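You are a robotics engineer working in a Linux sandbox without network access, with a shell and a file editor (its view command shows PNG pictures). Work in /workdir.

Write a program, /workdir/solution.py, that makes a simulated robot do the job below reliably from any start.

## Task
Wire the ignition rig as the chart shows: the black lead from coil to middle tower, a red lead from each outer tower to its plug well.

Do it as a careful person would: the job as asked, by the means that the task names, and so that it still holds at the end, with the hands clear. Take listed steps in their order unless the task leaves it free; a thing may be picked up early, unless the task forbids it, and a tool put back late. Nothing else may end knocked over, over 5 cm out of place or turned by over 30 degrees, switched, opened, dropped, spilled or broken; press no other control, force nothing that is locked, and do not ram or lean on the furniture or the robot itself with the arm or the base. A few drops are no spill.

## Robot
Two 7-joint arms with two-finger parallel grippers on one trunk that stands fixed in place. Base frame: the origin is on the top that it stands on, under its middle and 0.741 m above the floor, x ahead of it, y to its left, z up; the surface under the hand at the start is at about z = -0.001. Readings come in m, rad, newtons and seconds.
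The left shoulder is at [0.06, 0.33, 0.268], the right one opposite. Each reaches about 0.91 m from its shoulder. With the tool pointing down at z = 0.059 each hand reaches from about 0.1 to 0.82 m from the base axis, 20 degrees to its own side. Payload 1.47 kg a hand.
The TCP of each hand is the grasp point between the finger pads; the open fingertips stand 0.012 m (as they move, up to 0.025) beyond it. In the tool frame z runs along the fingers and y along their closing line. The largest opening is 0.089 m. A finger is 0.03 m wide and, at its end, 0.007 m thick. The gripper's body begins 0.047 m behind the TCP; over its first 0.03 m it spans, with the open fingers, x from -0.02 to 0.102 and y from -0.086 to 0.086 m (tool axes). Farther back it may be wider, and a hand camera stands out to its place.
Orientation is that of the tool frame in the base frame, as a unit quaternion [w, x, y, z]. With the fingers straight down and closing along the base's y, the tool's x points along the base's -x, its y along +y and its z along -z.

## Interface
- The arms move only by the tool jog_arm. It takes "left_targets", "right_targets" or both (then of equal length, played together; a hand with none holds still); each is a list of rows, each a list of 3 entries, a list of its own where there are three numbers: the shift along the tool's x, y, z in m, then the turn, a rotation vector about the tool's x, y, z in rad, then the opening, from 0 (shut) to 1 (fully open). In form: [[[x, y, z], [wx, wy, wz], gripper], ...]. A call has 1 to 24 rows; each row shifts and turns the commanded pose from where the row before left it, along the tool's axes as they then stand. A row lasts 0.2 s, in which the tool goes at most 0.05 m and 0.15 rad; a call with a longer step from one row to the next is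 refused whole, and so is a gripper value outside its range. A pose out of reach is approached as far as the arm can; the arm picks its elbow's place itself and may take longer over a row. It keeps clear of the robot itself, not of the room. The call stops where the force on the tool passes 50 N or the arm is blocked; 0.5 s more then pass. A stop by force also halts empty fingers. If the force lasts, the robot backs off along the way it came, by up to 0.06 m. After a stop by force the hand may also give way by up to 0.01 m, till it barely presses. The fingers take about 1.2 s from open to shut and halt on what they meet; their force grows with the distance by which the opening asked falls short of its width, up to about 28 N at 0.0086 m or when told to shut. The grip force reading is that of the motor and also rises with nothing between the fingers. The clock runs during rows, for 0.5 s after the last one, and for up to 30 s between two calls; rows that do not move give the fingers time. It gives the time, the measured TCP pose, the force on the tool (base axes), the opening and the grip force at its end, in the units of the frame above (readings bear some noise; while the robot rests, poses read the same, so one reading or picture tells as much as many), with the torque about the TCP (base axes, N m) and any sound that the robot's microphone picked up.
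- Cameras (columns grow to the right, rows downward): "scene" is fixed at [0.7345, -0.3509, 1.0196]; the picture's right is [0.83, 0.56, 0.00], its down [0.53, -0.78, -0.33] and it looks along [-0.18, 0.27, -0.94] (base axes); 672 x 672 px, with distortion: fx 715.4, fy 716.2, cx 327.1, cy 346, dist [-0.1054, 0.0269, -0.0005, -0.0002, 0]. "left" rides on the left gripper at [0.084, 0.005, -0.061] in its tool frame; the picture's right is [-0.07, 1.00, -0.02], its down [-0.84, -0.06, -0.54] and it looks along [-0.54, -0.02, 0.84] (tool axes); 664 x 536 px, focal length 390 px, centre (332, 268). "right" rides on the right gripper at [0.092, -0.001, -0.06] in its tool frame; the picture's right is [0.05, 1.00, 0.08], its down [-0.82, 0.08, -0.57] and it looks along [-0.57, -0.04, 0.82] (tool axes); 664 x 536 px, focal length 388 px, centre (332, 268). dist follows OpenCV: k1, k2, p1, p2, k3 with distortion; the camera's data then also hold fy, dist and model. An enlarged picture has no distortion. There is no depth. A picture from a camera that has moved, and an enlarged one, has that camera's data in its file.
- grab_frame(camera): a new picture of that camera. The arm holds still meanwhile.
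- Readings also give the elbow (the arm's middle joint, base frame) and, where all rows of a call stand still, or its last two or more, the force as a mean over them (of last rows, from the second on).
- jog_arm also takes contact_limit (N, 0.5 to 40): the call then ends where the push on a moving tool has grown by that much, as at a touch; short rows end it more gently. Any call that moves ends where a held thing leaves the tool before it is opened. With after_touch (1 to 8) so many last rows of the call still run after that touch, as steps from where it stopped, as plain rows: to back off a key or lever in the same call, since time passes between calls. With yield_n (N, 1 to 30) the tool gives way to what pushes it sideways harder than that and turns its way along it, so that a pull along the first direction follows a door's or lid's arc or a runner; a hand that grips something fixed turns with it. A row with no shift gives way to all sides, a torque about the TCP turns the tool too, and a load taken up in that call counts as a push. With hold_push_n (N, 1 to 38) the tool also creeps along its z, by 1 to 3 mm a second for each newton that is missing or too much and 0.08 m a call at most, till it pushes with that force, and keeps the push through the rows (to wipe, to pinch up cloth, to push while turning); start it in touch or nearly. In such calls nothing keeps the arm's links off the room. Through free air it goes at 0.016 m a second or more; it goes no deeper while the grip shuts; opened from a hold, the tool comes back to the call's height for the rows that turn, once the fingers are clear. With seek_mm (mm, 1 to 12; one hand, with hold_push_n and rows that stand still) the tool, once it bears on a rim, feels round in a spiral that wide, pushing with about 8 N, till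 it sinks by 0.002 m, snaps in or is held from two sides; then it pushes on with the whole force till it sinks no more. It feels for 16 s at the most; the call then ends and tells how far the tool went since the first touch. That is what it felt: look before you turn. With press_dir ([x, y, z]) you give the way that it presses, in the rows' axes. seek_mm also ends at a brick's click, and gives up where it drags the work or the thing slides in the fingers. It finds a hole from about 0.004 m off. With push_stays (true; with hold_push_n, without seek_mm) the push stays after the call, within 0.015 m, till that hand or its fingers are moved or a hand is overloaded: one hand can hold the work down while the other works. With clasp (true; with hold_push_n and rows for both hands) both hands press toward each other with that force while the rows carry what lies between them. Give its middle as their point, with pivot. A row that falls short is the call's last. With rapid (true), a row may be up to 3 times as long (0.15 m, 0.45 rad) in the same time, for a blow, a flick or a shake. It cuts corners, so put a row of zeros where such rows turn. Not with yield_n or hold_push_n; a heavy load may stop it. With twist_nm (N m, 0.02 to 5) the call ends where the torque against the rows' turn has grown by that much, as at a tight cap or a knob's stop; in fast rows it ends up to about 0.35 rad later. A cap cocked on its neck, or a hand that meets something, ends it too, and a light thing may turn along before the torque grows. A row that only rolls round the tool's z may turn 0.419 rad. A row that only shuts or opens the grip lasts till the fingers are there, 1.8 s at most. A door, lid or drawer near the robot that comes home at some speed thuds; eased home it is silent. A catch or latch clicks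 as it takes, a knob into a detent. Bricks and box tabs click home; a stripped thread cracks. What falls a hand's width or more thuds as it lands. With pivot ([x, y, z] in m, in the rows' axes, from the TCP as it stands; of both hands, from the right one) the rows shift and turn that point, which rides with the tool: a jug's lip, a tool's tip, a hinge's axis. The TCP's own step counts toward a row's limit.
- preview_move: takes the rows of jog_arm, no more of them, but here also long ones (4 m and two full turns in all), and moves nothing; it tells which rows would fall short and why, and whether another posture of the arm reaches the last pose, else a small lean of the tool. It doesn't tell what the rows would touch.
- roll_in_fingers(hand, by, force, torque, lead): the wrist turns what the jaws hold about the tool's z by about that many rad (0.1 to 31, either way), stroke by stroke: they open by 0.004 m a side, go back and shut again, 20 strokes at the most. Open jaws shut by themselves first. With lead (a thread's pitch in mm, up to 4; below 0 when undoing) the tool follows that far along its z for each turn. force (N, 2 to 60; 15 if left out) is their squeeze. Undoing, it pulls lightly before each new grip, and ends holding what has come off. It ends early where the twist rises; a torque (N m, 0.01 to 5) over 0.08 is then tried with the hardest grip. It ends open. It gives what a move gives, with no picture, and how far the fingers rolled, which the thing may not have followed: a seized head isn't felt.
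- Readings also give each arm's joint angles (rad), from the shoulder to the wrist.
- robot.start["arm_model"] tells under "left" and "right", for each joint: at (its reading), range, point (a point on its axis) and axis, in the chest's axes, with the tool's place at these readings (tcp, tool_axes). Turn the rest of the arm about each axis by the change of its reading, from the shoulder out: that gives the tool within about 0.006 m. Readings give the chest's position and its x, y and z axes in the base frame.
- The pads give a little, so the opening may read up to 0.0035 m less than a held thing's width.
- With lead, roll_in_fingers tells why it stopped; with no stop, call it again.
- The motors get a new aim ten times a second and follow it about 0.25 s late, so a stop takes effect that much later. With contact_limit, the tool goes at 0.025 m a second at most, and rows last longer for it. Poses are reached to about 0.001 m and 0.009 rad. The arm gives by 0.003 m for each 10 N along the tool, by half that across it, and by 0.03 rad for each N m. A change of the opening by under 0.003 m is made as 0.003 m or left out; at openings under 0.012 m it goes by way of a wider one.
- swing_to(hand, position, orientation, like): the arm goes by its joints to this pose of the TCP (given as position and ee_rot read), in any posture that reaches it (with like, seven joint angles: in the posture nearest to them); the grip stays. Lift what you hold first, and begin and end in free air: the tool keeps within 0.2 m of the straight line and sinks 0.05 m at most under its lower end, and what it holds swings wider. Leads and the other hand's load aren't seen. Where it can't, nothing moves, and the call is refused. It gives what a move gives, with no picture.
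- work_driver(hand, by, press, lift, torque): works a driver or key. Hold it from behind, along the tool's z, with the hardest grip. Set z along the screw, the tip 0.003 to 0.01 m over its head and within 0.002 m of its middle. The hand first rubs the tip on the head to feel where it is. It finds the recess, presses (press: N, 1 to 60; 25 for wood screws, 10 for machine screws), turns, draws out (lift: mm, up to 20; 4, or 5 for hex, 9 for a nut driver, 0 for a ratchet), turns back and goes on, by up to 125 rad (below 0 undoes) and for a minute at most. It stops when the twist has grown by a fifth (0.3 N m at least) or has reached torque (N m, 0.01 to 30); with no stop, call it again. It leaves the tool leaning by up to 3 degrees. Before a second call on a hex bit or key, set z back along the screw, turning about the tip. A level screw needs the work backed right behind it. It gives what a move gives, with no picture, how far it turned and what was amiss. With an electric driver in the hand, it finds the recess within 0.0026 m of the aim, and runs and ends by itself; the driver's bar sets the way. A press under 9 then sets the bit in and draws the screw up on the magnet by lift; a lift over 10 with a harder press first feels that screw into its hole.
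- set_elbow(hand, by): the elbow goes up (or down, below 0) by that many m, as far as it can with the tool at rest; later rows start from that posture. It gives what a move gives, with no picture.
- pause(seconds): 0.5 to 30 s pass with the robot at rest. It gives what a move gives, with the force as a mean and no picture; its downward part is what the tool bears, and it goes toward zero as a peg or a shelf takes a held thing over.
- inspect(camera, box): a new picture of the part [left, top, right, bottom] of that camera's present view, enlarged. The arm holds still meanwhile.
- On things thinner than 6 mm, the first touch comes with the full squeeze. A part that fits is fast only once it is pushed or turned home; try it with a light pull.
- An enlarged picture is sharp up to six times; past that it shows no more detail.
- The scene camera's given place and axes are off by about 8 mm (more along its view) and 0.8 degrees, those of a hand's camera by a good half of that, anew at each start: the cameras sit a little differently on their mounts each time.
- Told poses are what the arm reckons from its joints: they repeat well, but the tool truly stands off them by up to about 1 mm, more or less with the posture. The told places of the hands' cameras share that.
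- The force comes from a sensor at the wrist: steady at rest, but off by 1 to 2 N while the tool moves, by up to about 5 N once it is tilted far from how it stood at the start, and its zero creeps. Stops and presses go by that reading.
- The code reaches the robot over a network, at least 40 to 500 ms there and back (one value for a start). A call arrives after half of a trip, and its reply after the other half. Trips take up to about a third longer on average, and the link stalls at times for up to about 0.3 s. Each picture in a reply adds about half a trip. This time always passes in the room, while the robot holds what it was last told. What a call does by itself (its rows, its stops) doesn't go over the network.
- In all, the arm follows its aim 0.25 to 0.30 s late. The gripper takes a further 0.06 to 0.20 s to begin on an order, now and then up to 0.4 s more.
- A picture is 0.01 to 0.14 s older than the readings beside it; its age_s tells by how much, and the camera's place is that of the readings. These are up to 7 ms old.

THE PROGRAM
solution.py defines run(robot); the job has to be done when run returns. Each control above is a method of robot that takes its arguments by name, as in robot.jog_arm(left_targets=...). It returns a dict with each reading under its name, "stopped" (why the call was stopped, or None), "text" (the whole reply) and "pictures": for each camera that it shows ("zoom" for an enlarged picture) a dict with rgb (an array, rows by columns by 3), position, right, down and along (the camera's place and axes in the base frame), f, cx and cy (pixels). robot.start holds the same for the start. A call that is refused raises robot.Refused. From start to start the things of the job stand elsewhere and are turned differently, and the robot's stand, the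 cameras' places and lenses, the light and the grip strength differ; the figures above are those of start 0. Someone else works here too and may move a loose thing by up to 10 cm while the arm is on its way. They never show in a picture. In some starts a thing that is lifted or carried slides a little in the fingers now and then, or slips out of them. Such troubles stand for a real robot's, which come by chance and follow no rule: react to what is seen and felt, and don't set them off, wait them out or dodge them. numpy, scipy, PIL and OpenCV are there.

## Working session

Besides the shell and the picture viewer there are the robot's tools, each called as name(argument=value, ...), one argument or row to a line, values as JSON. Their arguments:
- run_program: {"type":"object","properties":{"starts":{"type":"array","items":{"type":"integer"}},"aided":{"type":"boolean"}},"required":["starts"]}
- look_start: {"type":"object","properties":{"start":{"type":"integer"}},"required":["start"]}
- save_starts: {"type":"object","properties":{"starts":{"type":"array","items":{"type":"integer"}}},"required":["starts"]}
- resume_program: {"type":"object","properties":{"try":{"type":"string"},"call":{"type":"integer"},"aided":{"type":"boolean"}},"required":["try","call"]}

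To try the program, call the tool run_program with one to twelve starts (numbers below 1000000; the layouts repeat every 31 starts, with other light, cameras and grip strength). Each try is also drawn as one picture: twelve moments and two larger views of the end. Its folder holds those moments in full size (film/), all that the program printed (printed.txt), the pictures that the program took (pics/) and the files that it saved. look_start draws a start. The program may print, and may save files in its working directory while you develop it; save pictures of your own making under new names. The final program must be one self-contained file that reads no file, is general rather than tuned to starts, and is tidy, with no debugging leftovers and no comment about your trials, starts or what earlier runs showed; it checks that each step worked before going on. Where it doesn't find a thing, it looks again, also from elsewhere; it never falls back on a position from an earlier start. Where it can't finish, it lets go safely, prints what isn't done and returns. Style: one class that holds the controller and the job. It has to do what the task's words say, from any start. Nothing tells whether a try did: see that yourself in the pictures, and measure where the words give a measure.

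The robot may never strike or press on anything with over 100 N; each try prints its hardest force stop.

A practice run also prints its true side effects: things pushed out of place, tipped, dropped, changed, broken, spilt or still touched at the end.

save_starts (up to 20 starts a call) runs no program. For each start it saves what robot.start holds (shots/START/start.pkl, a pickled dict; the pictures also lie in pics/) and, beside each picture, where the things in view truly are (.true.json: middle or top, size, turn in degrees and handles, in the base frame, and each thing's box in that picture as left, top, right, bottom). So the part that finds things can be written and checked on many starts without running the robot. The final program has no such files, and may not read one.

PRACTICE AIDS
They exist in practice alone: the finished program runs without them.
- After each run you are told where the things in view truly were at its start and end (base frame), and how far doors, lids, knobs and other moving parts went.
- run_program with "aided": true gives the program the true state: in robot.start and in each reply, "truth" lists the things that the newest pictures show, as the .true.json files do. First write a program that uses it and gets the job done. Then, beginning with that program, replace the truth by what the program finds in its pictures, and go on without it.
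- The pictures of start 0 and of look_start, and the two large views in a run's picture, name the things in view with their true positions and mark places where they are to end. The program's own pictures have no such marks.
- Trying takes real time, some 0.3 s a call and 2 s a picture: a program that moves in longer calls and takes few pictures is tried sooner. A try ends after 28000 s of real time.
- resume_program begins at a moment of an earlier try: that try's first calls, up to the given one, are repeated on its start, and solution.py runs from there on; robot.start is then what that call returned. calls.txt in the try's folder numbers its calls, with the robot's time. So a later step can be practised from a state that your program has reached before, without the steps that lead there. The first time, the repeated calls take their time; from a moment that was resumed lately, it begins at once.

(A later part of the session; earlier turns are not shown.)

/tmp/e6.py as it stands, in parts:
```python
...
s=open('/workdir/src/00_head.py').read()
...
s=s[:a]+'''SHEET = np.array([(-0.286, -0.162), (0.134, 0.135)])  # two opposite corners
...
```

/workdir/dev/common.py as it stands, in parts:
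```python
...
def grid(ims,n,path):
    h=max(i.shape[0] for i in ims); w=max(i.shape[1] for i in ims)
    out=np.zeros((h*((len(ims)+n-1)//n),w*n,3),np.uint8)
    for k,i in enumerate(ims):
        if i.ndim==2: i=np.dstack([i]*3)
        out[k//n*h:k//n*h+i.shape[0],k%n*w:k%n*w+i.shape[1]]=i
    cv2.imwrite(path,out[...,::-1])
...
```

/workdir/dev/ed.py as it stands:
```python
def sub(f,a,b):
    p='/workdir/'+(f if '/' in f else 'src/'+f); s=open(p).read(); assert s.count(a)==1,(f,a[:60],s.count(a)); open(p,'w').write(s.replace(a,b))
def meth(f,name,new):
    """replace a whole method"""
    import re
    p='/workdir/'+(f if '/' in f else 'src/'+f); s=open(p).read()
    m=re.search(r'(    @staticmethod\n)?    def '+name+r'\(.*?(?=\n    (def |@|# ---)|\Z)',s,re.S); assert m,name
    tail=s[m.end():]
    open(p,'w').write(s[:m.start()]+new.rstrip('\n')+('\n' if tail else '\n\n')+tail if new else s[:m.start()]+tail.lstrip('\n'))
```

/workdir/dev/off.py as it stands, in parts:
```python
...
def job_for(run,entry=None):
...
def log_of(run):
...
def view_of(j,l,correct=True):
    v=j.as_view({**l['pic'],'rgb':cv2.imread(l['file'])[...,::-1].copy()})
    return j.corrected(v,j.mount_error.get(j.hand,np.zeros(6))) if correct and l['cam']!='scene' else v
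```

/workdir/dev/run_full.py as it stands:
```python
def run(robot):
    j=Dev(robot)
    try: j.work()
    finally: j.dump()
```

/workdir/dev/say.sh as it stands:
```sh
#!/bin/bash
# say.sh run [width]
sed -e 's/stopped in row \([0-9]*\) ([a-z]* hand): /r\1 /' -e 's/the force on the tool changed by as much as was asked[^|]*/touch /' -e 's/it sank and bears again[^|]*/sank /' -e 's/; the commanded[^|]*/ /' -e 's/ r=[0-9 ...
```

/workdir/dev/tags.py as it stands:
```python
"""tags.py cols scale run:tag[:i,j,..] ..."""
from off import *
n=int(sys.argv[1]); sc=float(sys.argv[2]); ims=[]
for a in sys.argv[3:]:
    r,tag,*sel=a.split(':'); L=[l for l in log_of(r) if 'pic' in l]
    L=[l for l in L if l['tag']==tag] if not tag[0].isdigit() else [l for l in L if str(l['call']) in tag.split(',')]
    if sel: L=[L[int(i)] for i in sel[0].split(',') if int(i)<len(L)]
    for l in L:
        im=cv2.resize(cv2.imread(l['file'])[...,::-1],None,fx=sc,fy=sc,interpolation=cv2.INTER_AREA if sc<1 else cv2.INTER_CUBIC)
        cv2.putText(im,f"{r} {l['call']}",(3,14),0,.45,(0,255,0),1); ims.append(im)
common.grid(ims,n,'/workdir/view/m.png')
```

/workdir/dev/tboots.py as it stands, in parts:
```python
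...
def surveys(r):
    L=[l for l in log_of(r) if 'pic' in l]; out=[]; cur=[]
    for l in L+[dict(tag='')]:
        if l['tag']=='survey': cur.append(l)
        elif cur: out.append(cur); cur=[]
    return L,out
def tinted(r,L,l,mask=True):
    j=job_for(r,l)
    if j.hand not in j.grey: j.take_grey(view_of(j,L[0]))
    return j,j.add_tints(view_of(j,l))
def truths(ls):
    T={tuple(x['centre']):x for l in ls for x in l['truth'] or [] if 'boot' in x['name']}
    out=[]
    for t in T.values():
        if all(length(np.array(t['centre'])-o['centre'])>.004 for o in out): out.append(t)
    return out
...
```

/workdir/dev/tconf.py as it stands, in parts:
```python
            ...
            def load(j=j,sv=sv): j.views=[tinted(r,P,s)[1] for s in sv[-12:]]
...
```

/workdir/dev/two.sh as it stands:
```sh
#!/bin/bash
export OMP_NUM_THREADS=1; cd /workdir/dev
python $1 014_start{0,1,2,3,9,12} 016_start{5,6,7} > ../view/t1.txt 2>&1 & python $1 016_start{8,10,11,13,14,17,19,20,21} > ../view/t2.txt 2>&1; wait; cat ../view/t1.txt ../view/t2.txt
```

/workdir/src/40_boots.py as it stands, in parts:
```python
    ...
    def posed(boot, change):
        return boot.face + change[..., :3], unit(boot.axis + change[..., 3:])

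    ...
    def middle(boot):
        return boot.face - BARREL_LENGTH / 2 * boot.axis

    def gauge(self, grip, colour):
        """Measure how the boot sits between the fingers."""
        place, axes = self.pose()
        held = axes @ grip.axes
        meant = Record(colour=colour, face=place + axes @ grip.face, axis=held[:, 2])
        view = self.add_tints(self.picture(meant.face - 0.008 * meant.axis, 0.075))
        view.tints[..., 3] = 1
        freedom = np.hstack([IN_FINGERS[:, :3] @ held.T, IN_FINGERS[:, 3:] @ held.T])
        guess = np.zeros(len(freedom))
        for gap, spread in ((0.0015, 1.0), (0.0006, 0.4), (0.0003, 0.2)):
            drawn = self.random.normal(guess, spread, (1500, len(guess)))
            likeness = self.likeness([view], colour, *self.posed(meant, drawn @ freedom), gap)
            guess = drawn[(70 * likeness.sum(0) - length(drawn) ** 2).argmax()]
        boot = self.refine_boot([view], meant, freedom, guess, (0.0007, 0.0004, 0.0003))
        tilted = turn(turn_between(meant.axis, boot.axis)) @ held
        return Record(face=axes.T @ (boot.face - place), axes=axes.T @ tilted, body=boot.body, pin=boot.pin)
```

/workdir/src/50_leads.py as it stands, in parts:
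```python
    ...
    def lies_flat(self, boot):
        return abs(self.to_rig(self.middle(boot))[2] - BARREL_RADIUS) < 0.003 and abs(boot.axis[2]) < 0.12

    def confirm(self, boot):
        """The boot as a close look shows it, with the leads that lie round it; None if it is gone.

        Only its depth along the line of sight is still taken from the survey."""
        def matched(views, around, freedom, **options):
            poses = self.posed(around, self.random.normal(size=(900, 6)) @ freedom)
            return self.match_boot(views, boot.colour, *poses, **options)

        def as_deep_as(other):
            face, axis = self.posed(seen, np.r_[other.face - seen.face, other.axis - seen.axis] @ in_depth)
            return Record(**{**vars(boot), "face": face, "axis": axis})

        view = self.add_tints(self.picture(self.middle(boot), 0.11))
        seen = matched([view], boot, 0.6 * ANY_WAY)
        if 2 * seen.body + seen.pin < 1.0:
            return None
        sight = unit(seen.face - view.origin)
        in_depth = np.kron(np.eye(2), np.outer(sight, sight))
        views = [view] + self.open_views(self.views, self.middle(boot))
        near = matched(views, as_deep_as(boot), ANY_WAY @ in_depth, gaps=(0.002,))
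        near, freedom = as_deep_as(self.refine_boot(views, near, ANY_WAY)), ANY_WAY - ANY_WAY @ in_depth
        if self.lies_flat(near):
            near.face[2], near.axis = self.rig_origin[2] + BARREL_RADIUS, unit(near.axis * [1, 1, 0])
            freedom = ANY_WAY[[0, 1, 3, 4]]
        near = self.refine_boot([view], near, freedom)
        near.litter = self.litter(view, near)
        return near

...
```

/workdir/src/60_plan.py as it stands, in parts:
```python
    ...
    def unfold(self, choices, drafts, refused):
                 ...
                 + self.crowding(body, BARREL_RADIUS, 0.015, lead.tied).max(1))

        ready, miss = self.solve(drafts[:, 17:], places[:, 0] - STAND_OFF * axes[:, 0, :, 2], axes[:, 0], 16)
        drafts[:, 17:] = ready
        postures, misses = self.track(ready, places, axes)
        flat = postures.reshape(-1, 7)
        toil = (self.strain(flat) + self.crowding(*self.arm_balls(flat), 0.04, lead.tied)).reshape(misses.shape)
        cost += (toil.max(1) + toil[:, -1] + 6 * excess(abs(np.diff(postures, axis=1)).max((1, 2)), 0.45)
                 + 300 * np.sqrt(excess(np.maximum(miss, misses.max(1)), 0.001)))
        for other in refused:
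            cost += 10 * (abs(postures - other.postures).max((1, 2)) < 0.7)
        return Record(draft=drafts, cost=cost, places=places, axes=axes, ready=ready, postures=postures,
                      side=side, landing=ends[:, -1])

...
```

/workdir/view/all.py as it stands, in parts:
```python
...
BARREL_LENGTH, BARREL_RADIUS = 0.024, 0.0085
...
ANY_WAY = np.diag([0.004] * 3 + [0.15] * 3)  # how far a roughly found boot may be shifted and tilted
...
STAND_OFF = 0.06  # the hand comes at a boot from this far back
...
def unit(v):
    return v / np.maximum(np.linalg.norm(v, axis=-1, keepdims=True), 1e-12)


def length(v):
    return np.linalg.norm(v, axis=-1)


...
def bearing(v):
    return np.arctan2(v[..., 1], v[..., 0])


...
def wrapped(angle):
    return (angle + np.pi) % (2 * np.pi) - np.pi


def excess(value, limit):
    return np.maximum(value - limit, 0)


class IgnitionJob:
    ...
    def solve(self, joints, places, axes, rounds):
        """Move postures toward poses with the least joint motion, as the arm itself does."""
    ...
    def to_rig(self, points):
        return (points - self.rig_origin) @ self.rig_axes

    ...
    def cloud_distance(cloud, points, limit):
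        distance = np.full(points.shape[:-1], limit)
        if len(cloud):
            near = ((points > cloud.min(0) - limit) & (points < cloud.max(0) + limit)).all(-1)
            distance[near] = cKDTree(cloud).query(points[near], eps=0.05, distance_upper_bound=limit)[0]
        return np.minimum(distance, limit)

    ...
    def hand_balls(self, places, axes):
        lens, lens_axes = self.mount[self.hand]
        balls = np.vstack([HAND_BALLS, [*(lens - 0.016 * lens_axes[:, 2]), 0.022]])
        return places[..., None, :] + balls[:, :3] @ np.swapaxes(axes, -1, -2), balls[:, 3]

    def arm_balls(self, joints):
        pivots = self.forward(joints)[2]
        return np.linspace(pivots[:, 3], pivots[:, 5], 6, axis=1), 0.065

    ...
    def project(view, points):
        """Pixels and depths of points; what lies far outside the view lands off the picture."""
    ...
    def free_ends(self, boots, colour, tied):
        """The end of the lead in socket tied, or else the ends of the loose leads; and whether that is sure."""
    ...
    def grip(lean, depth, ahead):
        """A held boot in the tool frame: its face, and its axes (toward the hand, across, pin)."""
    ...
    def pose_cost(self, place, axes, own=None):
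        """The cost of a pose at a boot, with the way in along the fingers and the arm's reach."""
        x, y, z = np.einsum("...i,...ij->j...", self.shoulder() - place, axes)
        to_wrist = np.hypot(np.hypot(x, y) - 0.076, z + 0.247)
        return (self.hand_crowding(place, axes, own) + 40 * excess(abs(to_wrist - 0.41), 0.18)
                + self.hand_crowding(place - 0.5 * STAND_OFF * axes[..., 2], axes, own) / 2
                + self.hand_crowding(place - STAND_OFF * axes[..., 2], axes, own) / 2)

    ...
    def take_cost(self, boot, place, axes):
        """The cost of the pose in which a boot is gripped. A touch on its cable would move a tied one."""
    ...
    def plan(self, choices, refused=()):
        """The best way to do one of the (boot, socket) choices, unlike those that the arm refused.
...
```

View /workdir/view/m.png

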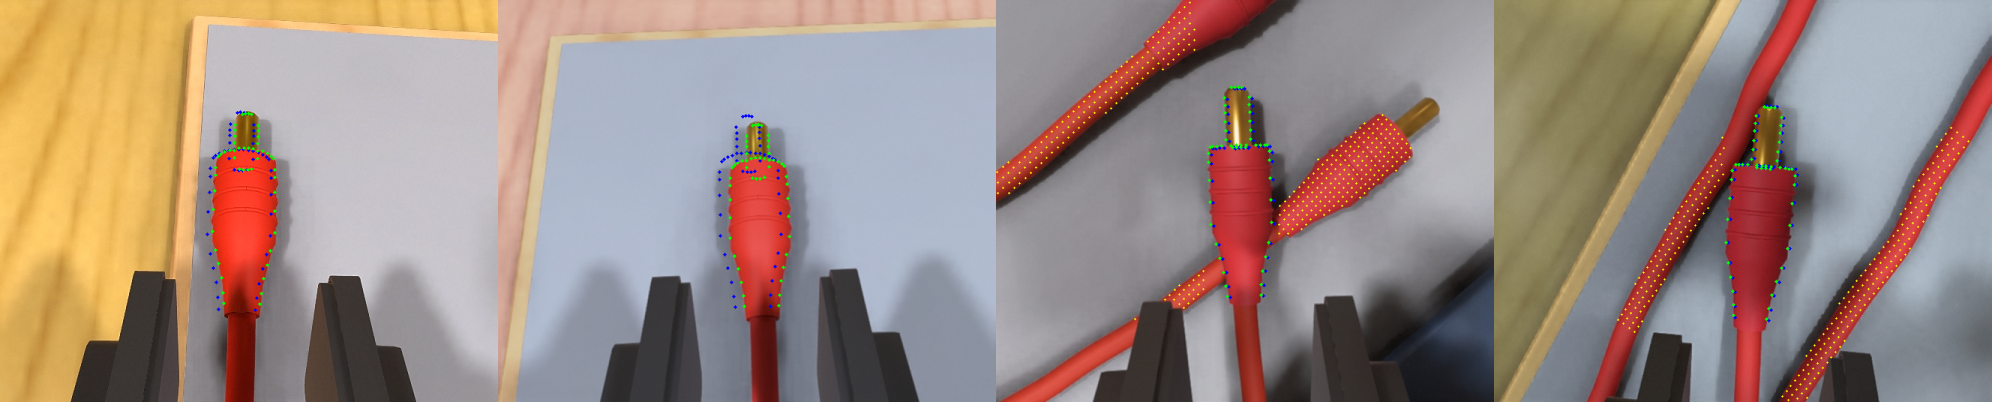

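```bash
cd /workdir/dev && export OMP_NUM_THREADS=1 && python - <<'E'
from ed import *
sub('50_leads.py',"return abs(self.to_rig(self.middle(boot))[2] - BARREL_RADIUS) < 0.003 and abs(boot.axis[2]) < 0.12","return 0.003 < self.to_rig(self.middle(boot))[2] < BARREL_RADIUS + 0.003 and abs(boot.axis[2]) < 0.12")
sub('50_leads.py','''            near.face[2], near.axis = self.rig_origin[2] + BARREL_RADIUS, unit(near.axis * [1, 1, 0])
            freedom = ANY_WAY[[0, 1, 3, 4]]
''','''            near.face += sight * (BARREL_RADIUS - self.to_rig(near.face)[2]) / sight[2]
            near.axis, freedom = unit(near.axis * [1, 1, 0]), ANY_WAY[[0, 1, 3, 4]]
''')
E
cat > tg5.py <<'E'
from tboots import *
E=[]
for r in sys.argv[1:]:
    L=log_of(r); k=0
    for l in L:
        if l.get('kind')=='plug': plan=l['plan']; k=0
        if l.get('tag')=='gauge' and truths([l]):
            k+=1
            if k>2: continue
            j=job_for(r,l); j.picture=lambda *a: view_of(j,l); p,R=l['pose']
            t=min(truths([l]),key=lambda t:length(t['centre']-p))
            g=j.gauge(plan.grip,plan.boot.colour); e=(g.face-.012*g.axes[:,2]-R.T@(t['centre']-p))@plan.grip.axes*1e3
            tl=np.degrees(np.arccos(-(R@g.axes)[2,2])); E.append([*e,tl-t['tilt']])
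            if abs(e).max()>2 or abs(tl-t['tilt'])>3 or t['tilt']>6 or g.body<.6 or g.pin<.6: print(r,l['call'],plan.socket,'lean%.0f'%np.degrees(plan.draft[1]),e.round(1),'tilt %.0f true %d'%(tl,t['tilt']),'%.2f/%.2f'%(g.body,g.pin),flush=True)
print(len(E),np.percentile(np.abs(E),[50,90],axis=0))
E
./two.sh tg5.py; python - <<'E'
from ed import *
sub('40_boots.py','''        for gap, spread in ((0.0015, 1.0), (0.0006, 0.4), (0.0003, 0.2)):
            drawn = self.random.normal(guess, spread, (1500, len(guess)))
            likeness = self.likeness([view], colour, *self.posed(meant, drawn @ freedom), gap)
            guess = drawn[(70 * likeness.sum(0) - length(drawn) ** 2).argmax()]
''','''        for gap, spread in ((0.0015, 1.2), (0.001, 0.7), (0.0006, 0.4), (0.0003, 0.2)):
            drawn = guess + spread * self.random.standard_t(2, (4000, len(guess)))
            likeness = self.likeness([view], colour, *self.posed(meant, drawn @ freedom), gap)
            guess = drawn[(70 * likeness.sum(0) - 3 * np.log1p(drawn ** 2 / 3).sum(1)).argmax()]
''')
E
./two.sh tg5.py
```

```text
014_start0 202 2 lean48 [-0.6 -0.2  0.4] tilt 10 true 11 0.87/0.81
014_start0 467 4 lean29 [ 0.3 -0.2  0.5] tilt 25 true 25 0.89/0.82
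014_start2 184 2 lean33 [-0.6 -0.6 -0.3] tilt 1 true 0 0.88/0.56
014_start9 338 B lean60 [ 0.9  0.5 -0.8] tilt 1 true 1 0.83/0.57
014_start12 91 coil lean20 [ 0.3 -0.5  0.1] tilt 1 true 1 0.59/0.84
014_start12 155 D lean36 [-0.5  0.3  0.6] tilt 9 true 9 0.70/0.84
016_start7 419 3 lean27 [-0.1 -1.1 -3.4] tilt 4 true 27 0.41/0.84
016_start7 424 3 lean27 [ 0.7 -1.4 -2.8] tilt 5 true 23 0.47/0.84
111 [[0.48  0.282 0.357 0.305]
 [1.069 0.609 0.821 0.781]]
016_start11 56 middle lean8 [ 0.1  0.6 -0.1] tilt 0 true 1 0.56/0.84
016_start13 349 1 lean49 [ 8.6 -0.1 -5.2] tilt 3 true 36 0.44/0.54
016_start13 354 1 lean49 [ 7.9 -0.1 -4. ] tilt 1 true 33 0.41/0.36
016_start17 152 2 lean27 [ 2.7 -0.6 -0.4] tilt 8 true 8 0.86/0.83
016_start17 157 2 lean27 [ 3.2  0.5 -0.2] tilt 1 true 1 0.87/0.79
91 [[0.376 0.322 0.52  0.307]
 [1.427 0.708 1.307 0.672]]
014_start0 202 2 lean48 [-0.6 -0.2  0.4] tilt 10 true 11 0.87/0.81
014_start0 467 4 lean29 [ 0.3 -0.2  0.5] tilt 25 true 25 0.89/0.82
014_start2 184 2 lean33 [-0.6 -0.6 -0.3] tilt 1 true 0 0.88/0.56
014_start9 338 B lean60 [ 0.9  0.5 -0.8] tilt 1 true 1 0.83/0.57
014_start12 91 coil lean20 [ 0.3 -0.5  0.1] tilt 1 true 1 0.60/0.84
014_start12 155 D lean36 [-0.6  0.4  0.6] tilt 9 true 9 0.70/0.84
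016_start7 419 3 lean27 [ 0.1 -0.4 -0.1] tilt 8 true 27 0.59/0.58
016_start7 424 3 lean27 [ 0.6 -0.9 -0.3] tilt 7 true 23 0.63/0.64
111 [[0.478 0.281 0.351 0.285]
 [1.059 0.582 0.767 0.717]]
016_start11 56 middle lean8 [ 0.1  0.6 -0.1] tilt 1 true 1 0.56/0.84
016_start13 349 1 lean49 [ 8.6 -0.1 -5.2] tilt 3 true 36 0.43/0.52
016_start13 354 1 lean49 [ 8.1 -0.1 -5.3] tilt 1 true 33 0.44/0.49
016_start17 152 2 lean27 [ 2.7 -0.6 -0.5] tilt 8 true 8 0.86/0.83
016_start17 157 2 lean27 [ 3.2  0.5 -0.2] tilt 1 true 1 0.87/0.79
91 [[0.383 0.324 0.517 0.301]
 [1.442 0.683 1.285 0.711]]
```

```bash
cd /workdir/dev && export OMP_NUM_THREADS=1 && python tags.py 4 0.72 016_start7:419 016_start13:349 014_start0:467 016_start11:56
```

```text
(no output)
```

View /workdir/view/m.png

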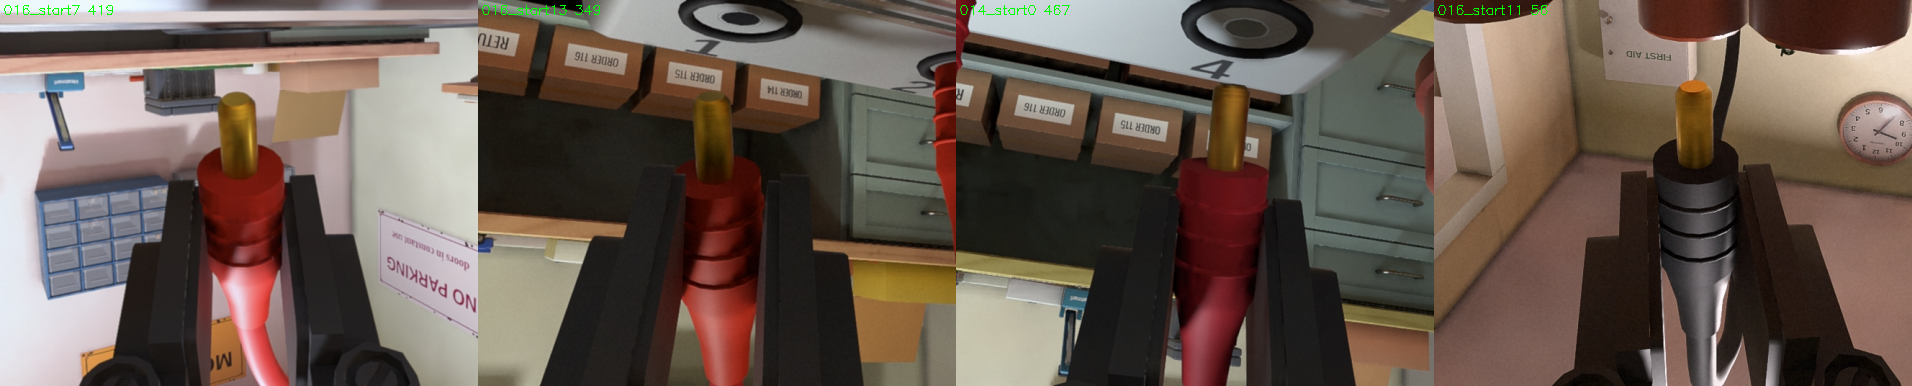

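```bash
cd /workdir/dev && export OMP_NUM_THREADS=1 && python - <<'E'
from ed import *
sub('40_boots.py','''        for gap, spread in ((0.0015, 1.2), (0.001, 0.7), (0.0006, 0.4), (0.0003, 0.2)):
            drawn = guess + spread * self.random.standard_t(2, (4000, len(guess)))
            likeness = self.likeness([view], colour, *self.posed(meant, drawn @ freedom), gap)
            guess = drawn[(70 * likeness.sum(0) - 3 * np.log1p(drawn ** 2 / 3).sum(1)).argmax()]
''','''        for gap, spread in ((0.0015, 1.0), (0.0006, 0.4), (0.0003, 0.2)):
            drawn = self.random.normal(guess, spread, (1500, len(guess)))
            likeness = self.likeness([view], colour, *self.posed(meant, drawn @ freedom), gap)
            guess = drawn[(70 * likeness.sum(0) - length(drawn) ** 2).argmax()]
''')
E
cat > tplan2.py <<'E'
from tboots import *
W=dict(A='1',B='3',C='4',D='2',middle='coil',coil='middle')
for r in sys.argv[1:]:
    L,SS=surveys(r); C=pickle.load(open(f'/workdir/runs/{r}/boots.pkl','rb')); o1=[]; LL=log_of(r)
    for ls in SS:
        js,vs=zip(*[tinted(r,L,l) for l in ls[:4]]); j=js[-1]; j.views=list(vs); P=list(j.plugged)
        if len(P)%2:
            B=C[ls[0]['call']]
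            for b in B: b.crook=np.inf; b.urgency=0
            b=j.free_ends(B,j.plugged[P[-1]],P[-1])[0][0]
            old=[l['plan'] for l in LL if l.get('kind')=='plug' and 0<l['call']-ls[-1]['call']<20]
            br=lambda p:float((j.take_cost(b,p.places[:1],p.axes[:1])-j.pose_cost(p.places[:1],p.axes[:1]))[0])
            if old and br(old[0])<1: continue
            p=j.plan([(b,W[P[-1]])])
            print(r,ls[0]['call'],P[-1],(j.to_rig(b.face)*1e3).round(),(b.axis@j.rig_axes).round(1),'old brush',old and round(br(old[0]),1),'new c%.1f brush %.1f'%(p.cost,br(p)),'g%.0f/%.1f/%.0f'%(np.degrees(p.draft[1]),*p.draft[2:4]*1e3),'r%.0f'%np.degrees(p.draft[4]),'side%.0f'%np.degrees(wrapped(p.side-bearing(j.rig_axes[:,0]))),flush=True)
E
./two.sh tplan2.py
```

```text
014_start0 59 middle [ 38. 232. 121.] [-0.1  0.7 -0.7] old brush [] new c2.6 brush 0.0 g25/12.7/-5 r75 side116
014_start9 251 A [141. 247.   8.] [ 0.2  0.4 -0.9] old brush [] new c2.7 brush 0.0 g29/14.0/4 r-6 side74
016_start10 197 A [176. 155.   8.] [ 0.8  0.5 -0.1] old brush [] new c3.8 brush 0.0 g28/10.3/4 r0 side73
016_start11 289 B [192. 177.   8.] [ 0.6  0.7 -0.3] old brush [] new c3.4 brush 0.0 g28/14.0/4 r-0 side105
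016_start13 219 A [254. 115.  15.] [ 0.2 -0.1 -1. ] old brush [] new c7.3 brush 0.0 g60/14.0/4 r145 side109
016_start13 330 A [258. 140.  12.] [ 0.7 -0.2 -0.7] old brush 2.8 new c7.5 brush 0.0 g60/14.0/5 r96 side109
016_start13 378 A [257. 161.   8.] [ 0.8 -0.2 -0.6] old brush [] new c4.0 brush 0.0 g45/14.0/3 r-35 side104
016_start13 398 A [257. 160.   8.] [ 0.8 -0.2 -0.6] old brush [] new c3.9 brush 0.0 g44/14.0/3 r-36 side86
016_start13 417 A [257. 160.  11.] [ 0.8 -0.2 -0.6] old brush [] new c3.9 brush 0.0 g45/14.0/4 r-31 side81
016_start13 439 A [285. 184.  14.] [ 0.9  0.1 -0.5] old brush [] new c5.1 brush 0.0 g60/13.6/4 r63 side104
016_start14 212 A [254. 195.  15.] [ 0.4  0.3 -0.9] old brush [] new c4.5 brush 0.0 g60/14.0/4 r87 side116
016_start17 205 A [184. 185.  18.] [ 0.1 -0.  -1. ] old brush 1.3 new c3.4 brush 0.0 g57/14.0/4 r8 side78
```

```bash
cd /workdir/dev && export OMP_NUM_THREADS=1 && cat > vbr.py <<'E'
from tboots import *
ims=[]
for r,c0 in [('016_start13',417),('016_start13',330),('016_start7',400)]:
    L,SS=surveys(r); C=pickle.load(open(f'/workdir/runs/{r}/boots.pkl','rb'))
    ls=min(SS,key=lambda s:abs(s[0]['call']-c0))
    js,vs=zip(*[tinted(r,L,l) for l in ls[:4]]); j=js[-1]; j.views=list(vs); P=list(j.plugged)
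    B=C[ls[0]['call']]
    for b in B: b.crook=np.inf; b.urgency=0
    b=j.free_ends(B,'red',P[-1])[0][0]
    c=[l for l in L if l['tag']=='confirm' and l['call']>c0][0]; p,R=c['pose']; p=p+.06*R[:,2]
    print(r,c['call'],((b.face-p)@R*1e3).round(),((j.arches[P[-1]][:26:2]-p)@R*1e3).round().astype(int).tolist())
    for v in list(vs[1:])+[view_of(j,c)]:
        im=v.rgb.copy()
        for q in j.project(v,j.arches[P[-1]])[0]: cv2.circle(im,tuple(np.int32(q)),2,(0,255,0),-1)
        ims.append(cv2.resize(im,(478,386),interpolation=cv2.INTER_AREA))
common.grid(ims,4,'/workdir/view/m.png')
E
python vbr.py;  cd ..; dev/say.sh 016_start13 170 | sed -n '/\[315/,$p' | head -40
```

```text
016_start13 430 [12. -1. 31.] [[-18, -1, -1], [-29, -2, -13], [-40, -3, -25], [-50, -3, -38], [-58, -1, -52], [-65, 1, -67], [-70, 4, -82], [-74, 7, -97], [-77, 11, -113], [-78, 15, -128], [-80, 21, -143], [-83, 24, -159], [-86, 25, -175]]
016_start13 343 [12.  1. 32.] [[-17, 1, -1], [-27, -1, -15], [-36, -2, -28], [-44, -4, -42], [-50, -2, -57], [-56, 0, -72], [-61, 2, -87], [-65, 6, -103], [-67, 7, -119], [-68, 12, -134], [-68, 17, -150], [-71, 18, -166], [-75, 21, -181]]
016_start7 413 [18. -1. 26.] [[-21, -1, 7], [-35, -2, -1], [-49, -6, -9], [-63, -9, -16], [-76, -13, -25], [-90, -17, -33], [-99, -23, -45], [-108, -29, -57], [-116, -37, -69], [-123, -45, -81], [-128, -56, -93], [-129, -67, -104], [-133, -78, -115]]
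[315 t=597] free red A 1 ([251,122,26],t21,0.55/0.42) TRUE [(r,[250,123,26],22)]
[315 t=597] PLAN 1 [255,120,15] c7.9 g60/14.0/4 r-50 side75 
[320 t=621] confirm (moved,[-0.1,0.3,1.0],0.59/0.69,t21) (err,[0.3,0.0,1.6],22)
[323 t=626] PICK FAILED 0.0
[339 t=649] free red A 1 ([249,142,21],t45,0.63/0.30) TRUE [(r,[248,142,21],45)]
[339 t=649] PLAN 1 [257,140,12] c4.3 g49/14.0/4 r-38 side110 
[343 t=664] confirm (moved,[-0.2,-0.1,-0.5],0.62/0.72,t45) (err,[0.9,0.5,-0.5],45)
[349 t=678] gauge ([1.3,-1.3,-6.5],3deg 0.44/0.54) (err,[8.6,-0.2,-5.2],tilt,36)
[352 t=683] press False [-0.3,0.0,-19.0] 16.0 -0.3,0.5,16.1:-1,-3,9 -0.2,0.8,16.0:-0,-0,0
[354 t=684] gauge ([0.4,-1.2,-5.5],2deg 0.41/0.36) (err,[7.9,-0.1,-4.0],tilt,33)
[357 t=689] press False [2.1,0.6,-20.1] 14.8 1.6,0.7,14.8:-1,-4,12 1.4,1.1,14.7:2,-2,4
[359 t=690] gauge ([0.3,-1.2,-5.2],2deg 0.41/0.42) (err,[8.3,-0.6,-3.5],tilt,34)
[362 t=695] press False [-2.5,0.3,-19.0] 14.4 -2.7,0.7,14.5:-1,-1,7 -3.0,0.3,14.5:-1,-0,1
[364 t=696] gauge ([1.2,-1.4,-6.1],5deg 0.43/0.53) (err,[8.5,-0.6,-4.8],tilt,34)
[367 t=701] press False [1.5,-1.4,-19.1] 15.4 1.4,-1.3,15.5:-1,-3,12 1.5,-1.2,15.5:0,0,3
[369 t=702] gauge ([0.1,-1.2,-2.2],1deg 0.51/0.18) (err,[7.9,-0.2,-0.4],tilt,32)
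[369 t=702] PLUG FAILED 1
[387 t=734] free red A 1 ([246,161,25],t50,0.61/0.57) TRUE [(r,[246,163,16],58)]
[387 t=734] PLAN 1 [255,160,17] c3.9 g50/14.0/4 r-35 side93 
[391 t=749] confirm None (err,[-0.2,-1.5,9.4],58)
[391 t=749] PICK FAILED 0.0251
[407 t=769] free red A 1 ([246,161,25],t51,0.60/0.59) TRUE [(r,[246,163,16],58)]
[407 t=769] PLAN 1 [255,159,17] c4.4 g58/14.0/4 r-18 side99 
[411 t=784] confirm None (err,[-0.5,-1.7,9.2],58)
[411 t=784] PICK FAILED 0.0251
[426 t=805] free red A 1 ([247,162,17],t57,0.61/0.49) TRUE [(r,[246,163,16],58)]
[426 t=805] PLAN 1 [257,160,11] c3.8 g46/14.0/3 r-28 side80 
[430 t=819] confirm (moved,[-0.4,-0.4,-0.8],0.69/0.68,t58) (err,[0.5,-0.8,0.9],58)
[432 t=824] r7 touch  F [-0.2 -0.5  1.8] at [235,158,38]
[433 t=825] PICK FAILED 0.0
[448 t=844] free red A 0 TRUE [(r,[276,183,17],57)]
[448 t=844] LOOK ROUND red [285,184,13]
[460 t=869] free red A 1 ([276,183,18],t57,0.71/0.67) TRUE [(r,[276,183,17],57)]
[460 t=869] PLAN 1 [286,183,12] c5.0 g53/14.0/3 r-33 side93 
[465 t=887] confirm (moved,[0.3,-0.4,-0.8],0.72/0.72,t56) (err,[0.7,-0.3,0.8],58)
[468 t=893] PICK FAILED 0.0
```

View /workdir/view/m.png

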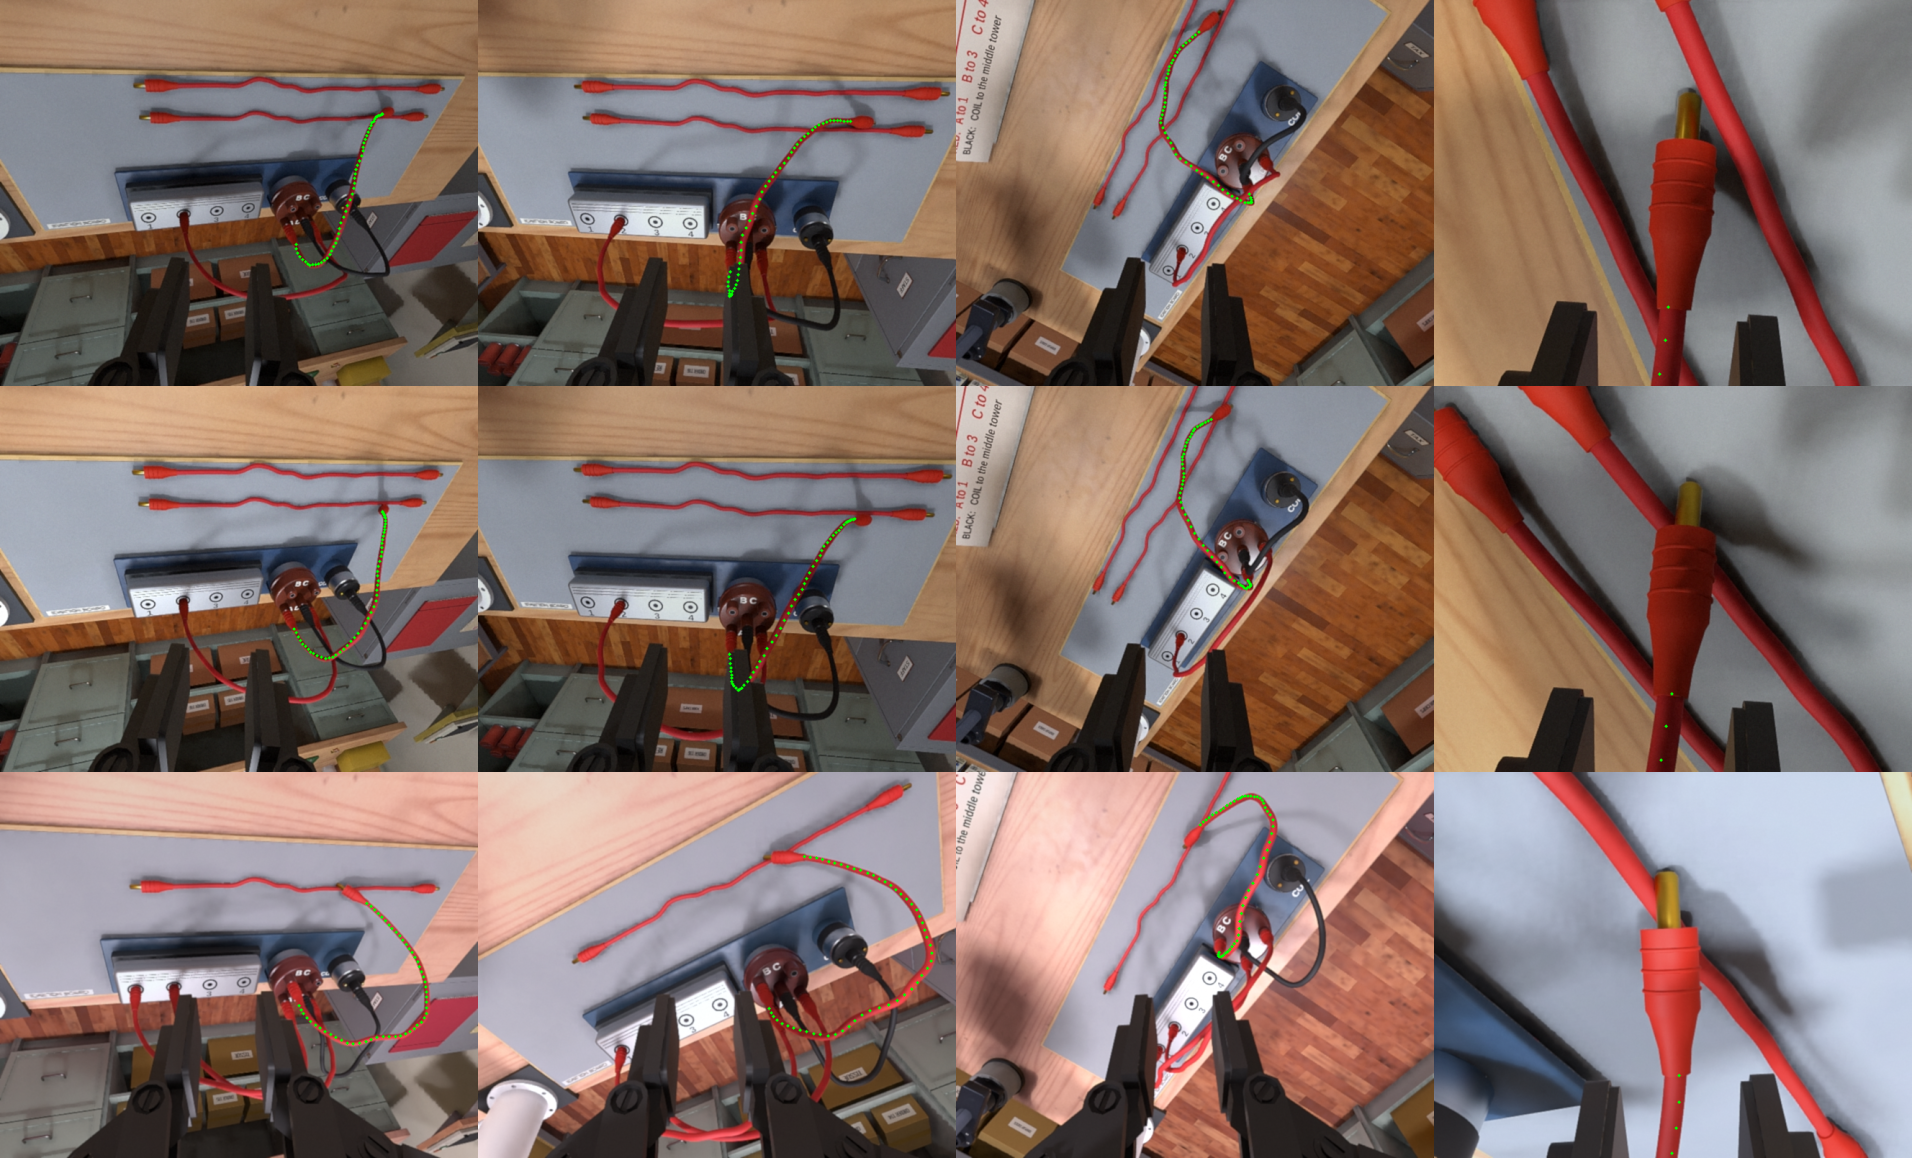

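```bash
cd /workdir/dev && export OMP_NUM_THREADS=1 && cat > tbr.py <<'E'
from tboots import *
for r in sys.argv[1:]:
    L,SS=surveys(r); C=pickle.load(open(f'/workdir/runs/{r}/boots.pkl','rb'))
    for ls in SS:
        js,vs=zip(*[tinted(r,L,l) for l in ls[:4]]); j=js[-1]; j.views=list(vs); P=list(j.plugged)
        if len(P)%2==0: continue
        k=[i for i,l in enumerate(L) if l is ls[-1]][0]
        if k+2>=len(L) or L[k+1]['tag']!='confirm': continue
        B=C[ls[0]['call']]
        for b in B: b.crook=np.inf; b.urgency=0
        b=j.free_ends(B,j.plugged[P[-1]],P[-1])[0][0]
        c=L[k+1]; p,R=c['pose']; p=p+.06*R[:,2]; q=j.solve(c['q'][None],p[None],R[None],10)[0]
        A=j.arches[P[-1]]; T=(A-p)@R*1e3
        H,rad=j.hand_balls(p,R); h=(j.cloud_distance(A[5:],H,.2)-rad); a=(j.cloud_distance(A,j.arm_balls(q)[0],.3)-.065).min()
        nx=L[k+2]; res='FAIL' if nx['tag']!='gauge' else 'tilt%d'%min(truths([nx]),key=lambda t:length(t['centre']-nx['pose'][0]))['tilt']
        at=lambda z:T[np.argmax(T[:,2]<z),:2].round().astype(int).tolist() if T[:,2].min()<z else ''
        if h.min()<.028 or res=='FAIL': print(r[-7:],c['call'],P[-1],'hand %.0f (%d) arm %.0f'%(h.min()*1e3,h.argmin(),a*1e3),*[at(z) for z in(-50,-90,-130,-170,-210)],res,flush=True)
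E
./two.sh tbr.py | sort -k5 -n | head -40
```

```text
start13 320 A hand -17 (29) arm -49 [-22, -4] [-30, 2] [-37, 18] [-40, 31] [-43, 46] FAIL
start13 465 A hand 0 (29) arm -29 [-49, -2] [-60, 6] [-72, 15] [-80, 18] [-83, 28] FAIL
start13 343 A hand 1 (29) arm -46 [-50, -2] [-63, 4] [-68, 12] [-72, 19] [-72, 32] tilt36
start17 233 A hand 5 (29) arm 88 [-41, 4] [-66, 16] [-98, 44]   tilt1
start13 411 A hand 7 (29) arm -24 [-56, 2] [-66, 13] [-71, 30] [-73, 46] [-64, 76] FAIL
_start3 320 B hand 12 (29) arm 45 [-50, 2] [-75, 8] [-106, 26] [-145, 112]  tilt2
start13 430 A hand 12 (29) arm -31 [-58, -1] [-74, 7] [-79, 18] [-86, 25] [-79, 50] FAIL
start12 272 A hand 15 (29) arm 100 [-46, 0] [-87, -13] [-133, -33]   tilt1
_start8 257 A hand 16 (29) arm 62 [-48, 2] [-86, -6] [-126, -16] [-166, -25]  tilt0
_start0 183 D hand 19 (29) arm 74 [-57, -6] [-84, -13] [-103, -29] [-126, -76]  tilt1
_start1 225 A hand 22 (29) arm 93 [-59, -3] [-90, -26] [-128, -63]   tilt1
start13 391 A hand 22 (29) arm -21 [-70, 5] [-82, 13] [-89, 25] [-96, 34] [-85, 52] FAIL
_start5 219 A hand 23 (29) arm 120 [-58, -8] [-94, -26]    tilt2
_start7 335 A hand 23 (29) arm 80 [-60, -7] [-89, -18] [-126, -33] [-171, -49]  tilt1
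_start0 72 middle hand 35 (3) arm 157      FAIL
_start9 264 A hand 44 (19) arm 141 [-128, 5]     FAIL
start10 210 A hand 44 (19) arm 114 [-106, 14] [-144, 47] [-154, 105] [-145, 136]  FAIL
```

```bash
cd /workdir/dev && export OMP_NUM_THREADS=1 && python - <<'E'
from ed import *
meth('60_plan.py','take_cost','''    def brushing(self, boot, points, radii):
        """The cost of balls that come near a tied boot's cable: a touch would move the boot."""
        cable = self.arches[boot.tied][5:] if boot.tied else []
        return 120 * excess(0.015, self.cloud_distance(cable, points, 0.09) - radii).max(-1)

    def take_cost(self, boot, place, axes):
        return self.pose_cost(place, axes) + sum(
            self.brushing(boot, *self.hand_balls(place - back * axes[..., 2], axes))
            for back in np.linspace(0, STAND_OFF, 3))
''')
sub('60_plan.py','''                 + 300 * np.sqrt(''','''                 + 3 * self.brushing(lead, *self.arm_balls(postures[:, 0]))
                 + 300 * np.sqrt(''')
sub('dev/tplan2.py',"[0])\n            if old","[0]+3*j.brushing(b,*j.arm_balls(p.postures[:1]))[0])\n            if old")
E
./two.sh tplan2.py; cd ..; python dev/mk.py run_full.py
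```

```text
014_start0 59 middle [ 38. 232. 121.] [-0.1  0.7 -0.7] old brush [] new c2.6 brush 0.0 g25/12.7/-5 r75 side116
014_start9 251 A [141. 247.   8.] [ 0.2  0.4 -0.9] old brush [] new c2.7 brush 0.0 g29/14.0/4 r-6 side74
016_start10 197 A [176. 155.   8.] [ 0.8  0.5 -0.1] old brush [] new c3.8 brush 0.0 g28/10.3/4 r0 side73
016_start11 289 B [192. 177.   8.] [ 0.6  0.7 -0.3] old brush [] new c3.4 brush 0.0 g28/14.0/4 r3 side104
016_start13 219 A [254. 115.  15.] [ 0.2 -0.1 -1. ] old brush [] new c7.4 brush 0.0 g60/14.0/4 r142 side106
016_start13 330 A [258. 140.  12.] [ 0.7 -0.2 -0.7] old brush 24.5 new c7.5 brush 0.0 g60/14.0/5 r97 side109
016_start13 378 A [257. 161.   8.] [ 0.8 -0.2 -0.6] old brush [] new c5.4 brush 0.0 g52/14.0/4 r3 side111
016_start13 398 A [257. 160.   8.] [ 0.8 -0.2 -0.6] old brush [] new c5.4 brush 0.0 g47/14.0/4 r-7 side96
016_start13 417 A [257. 160.  11.] [ 0.8 -0.2 -0.6] old brush [] new c5.2 brush 0.0 g49/14.0/4 r-2 side112
016_start13 439 A [285. 184.  14.] [ 0.9  0.1 -0.5] old brush [] new c5.1 brush 0.0 g59/14.0/4 r62 side104
016_start14 212 A [254. 195.  15.] [ 0.4  0.3 -0.9] old brush [] new c4.5 brush 0.0 g60/14.0/4 r87 side116
016_start17 205 A [184. 185.  18.] [ 0.1 -0.  -1. ] old brush 1.3 new c3.4 brush 0.0 g57/14.0/4 r8 side78
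```

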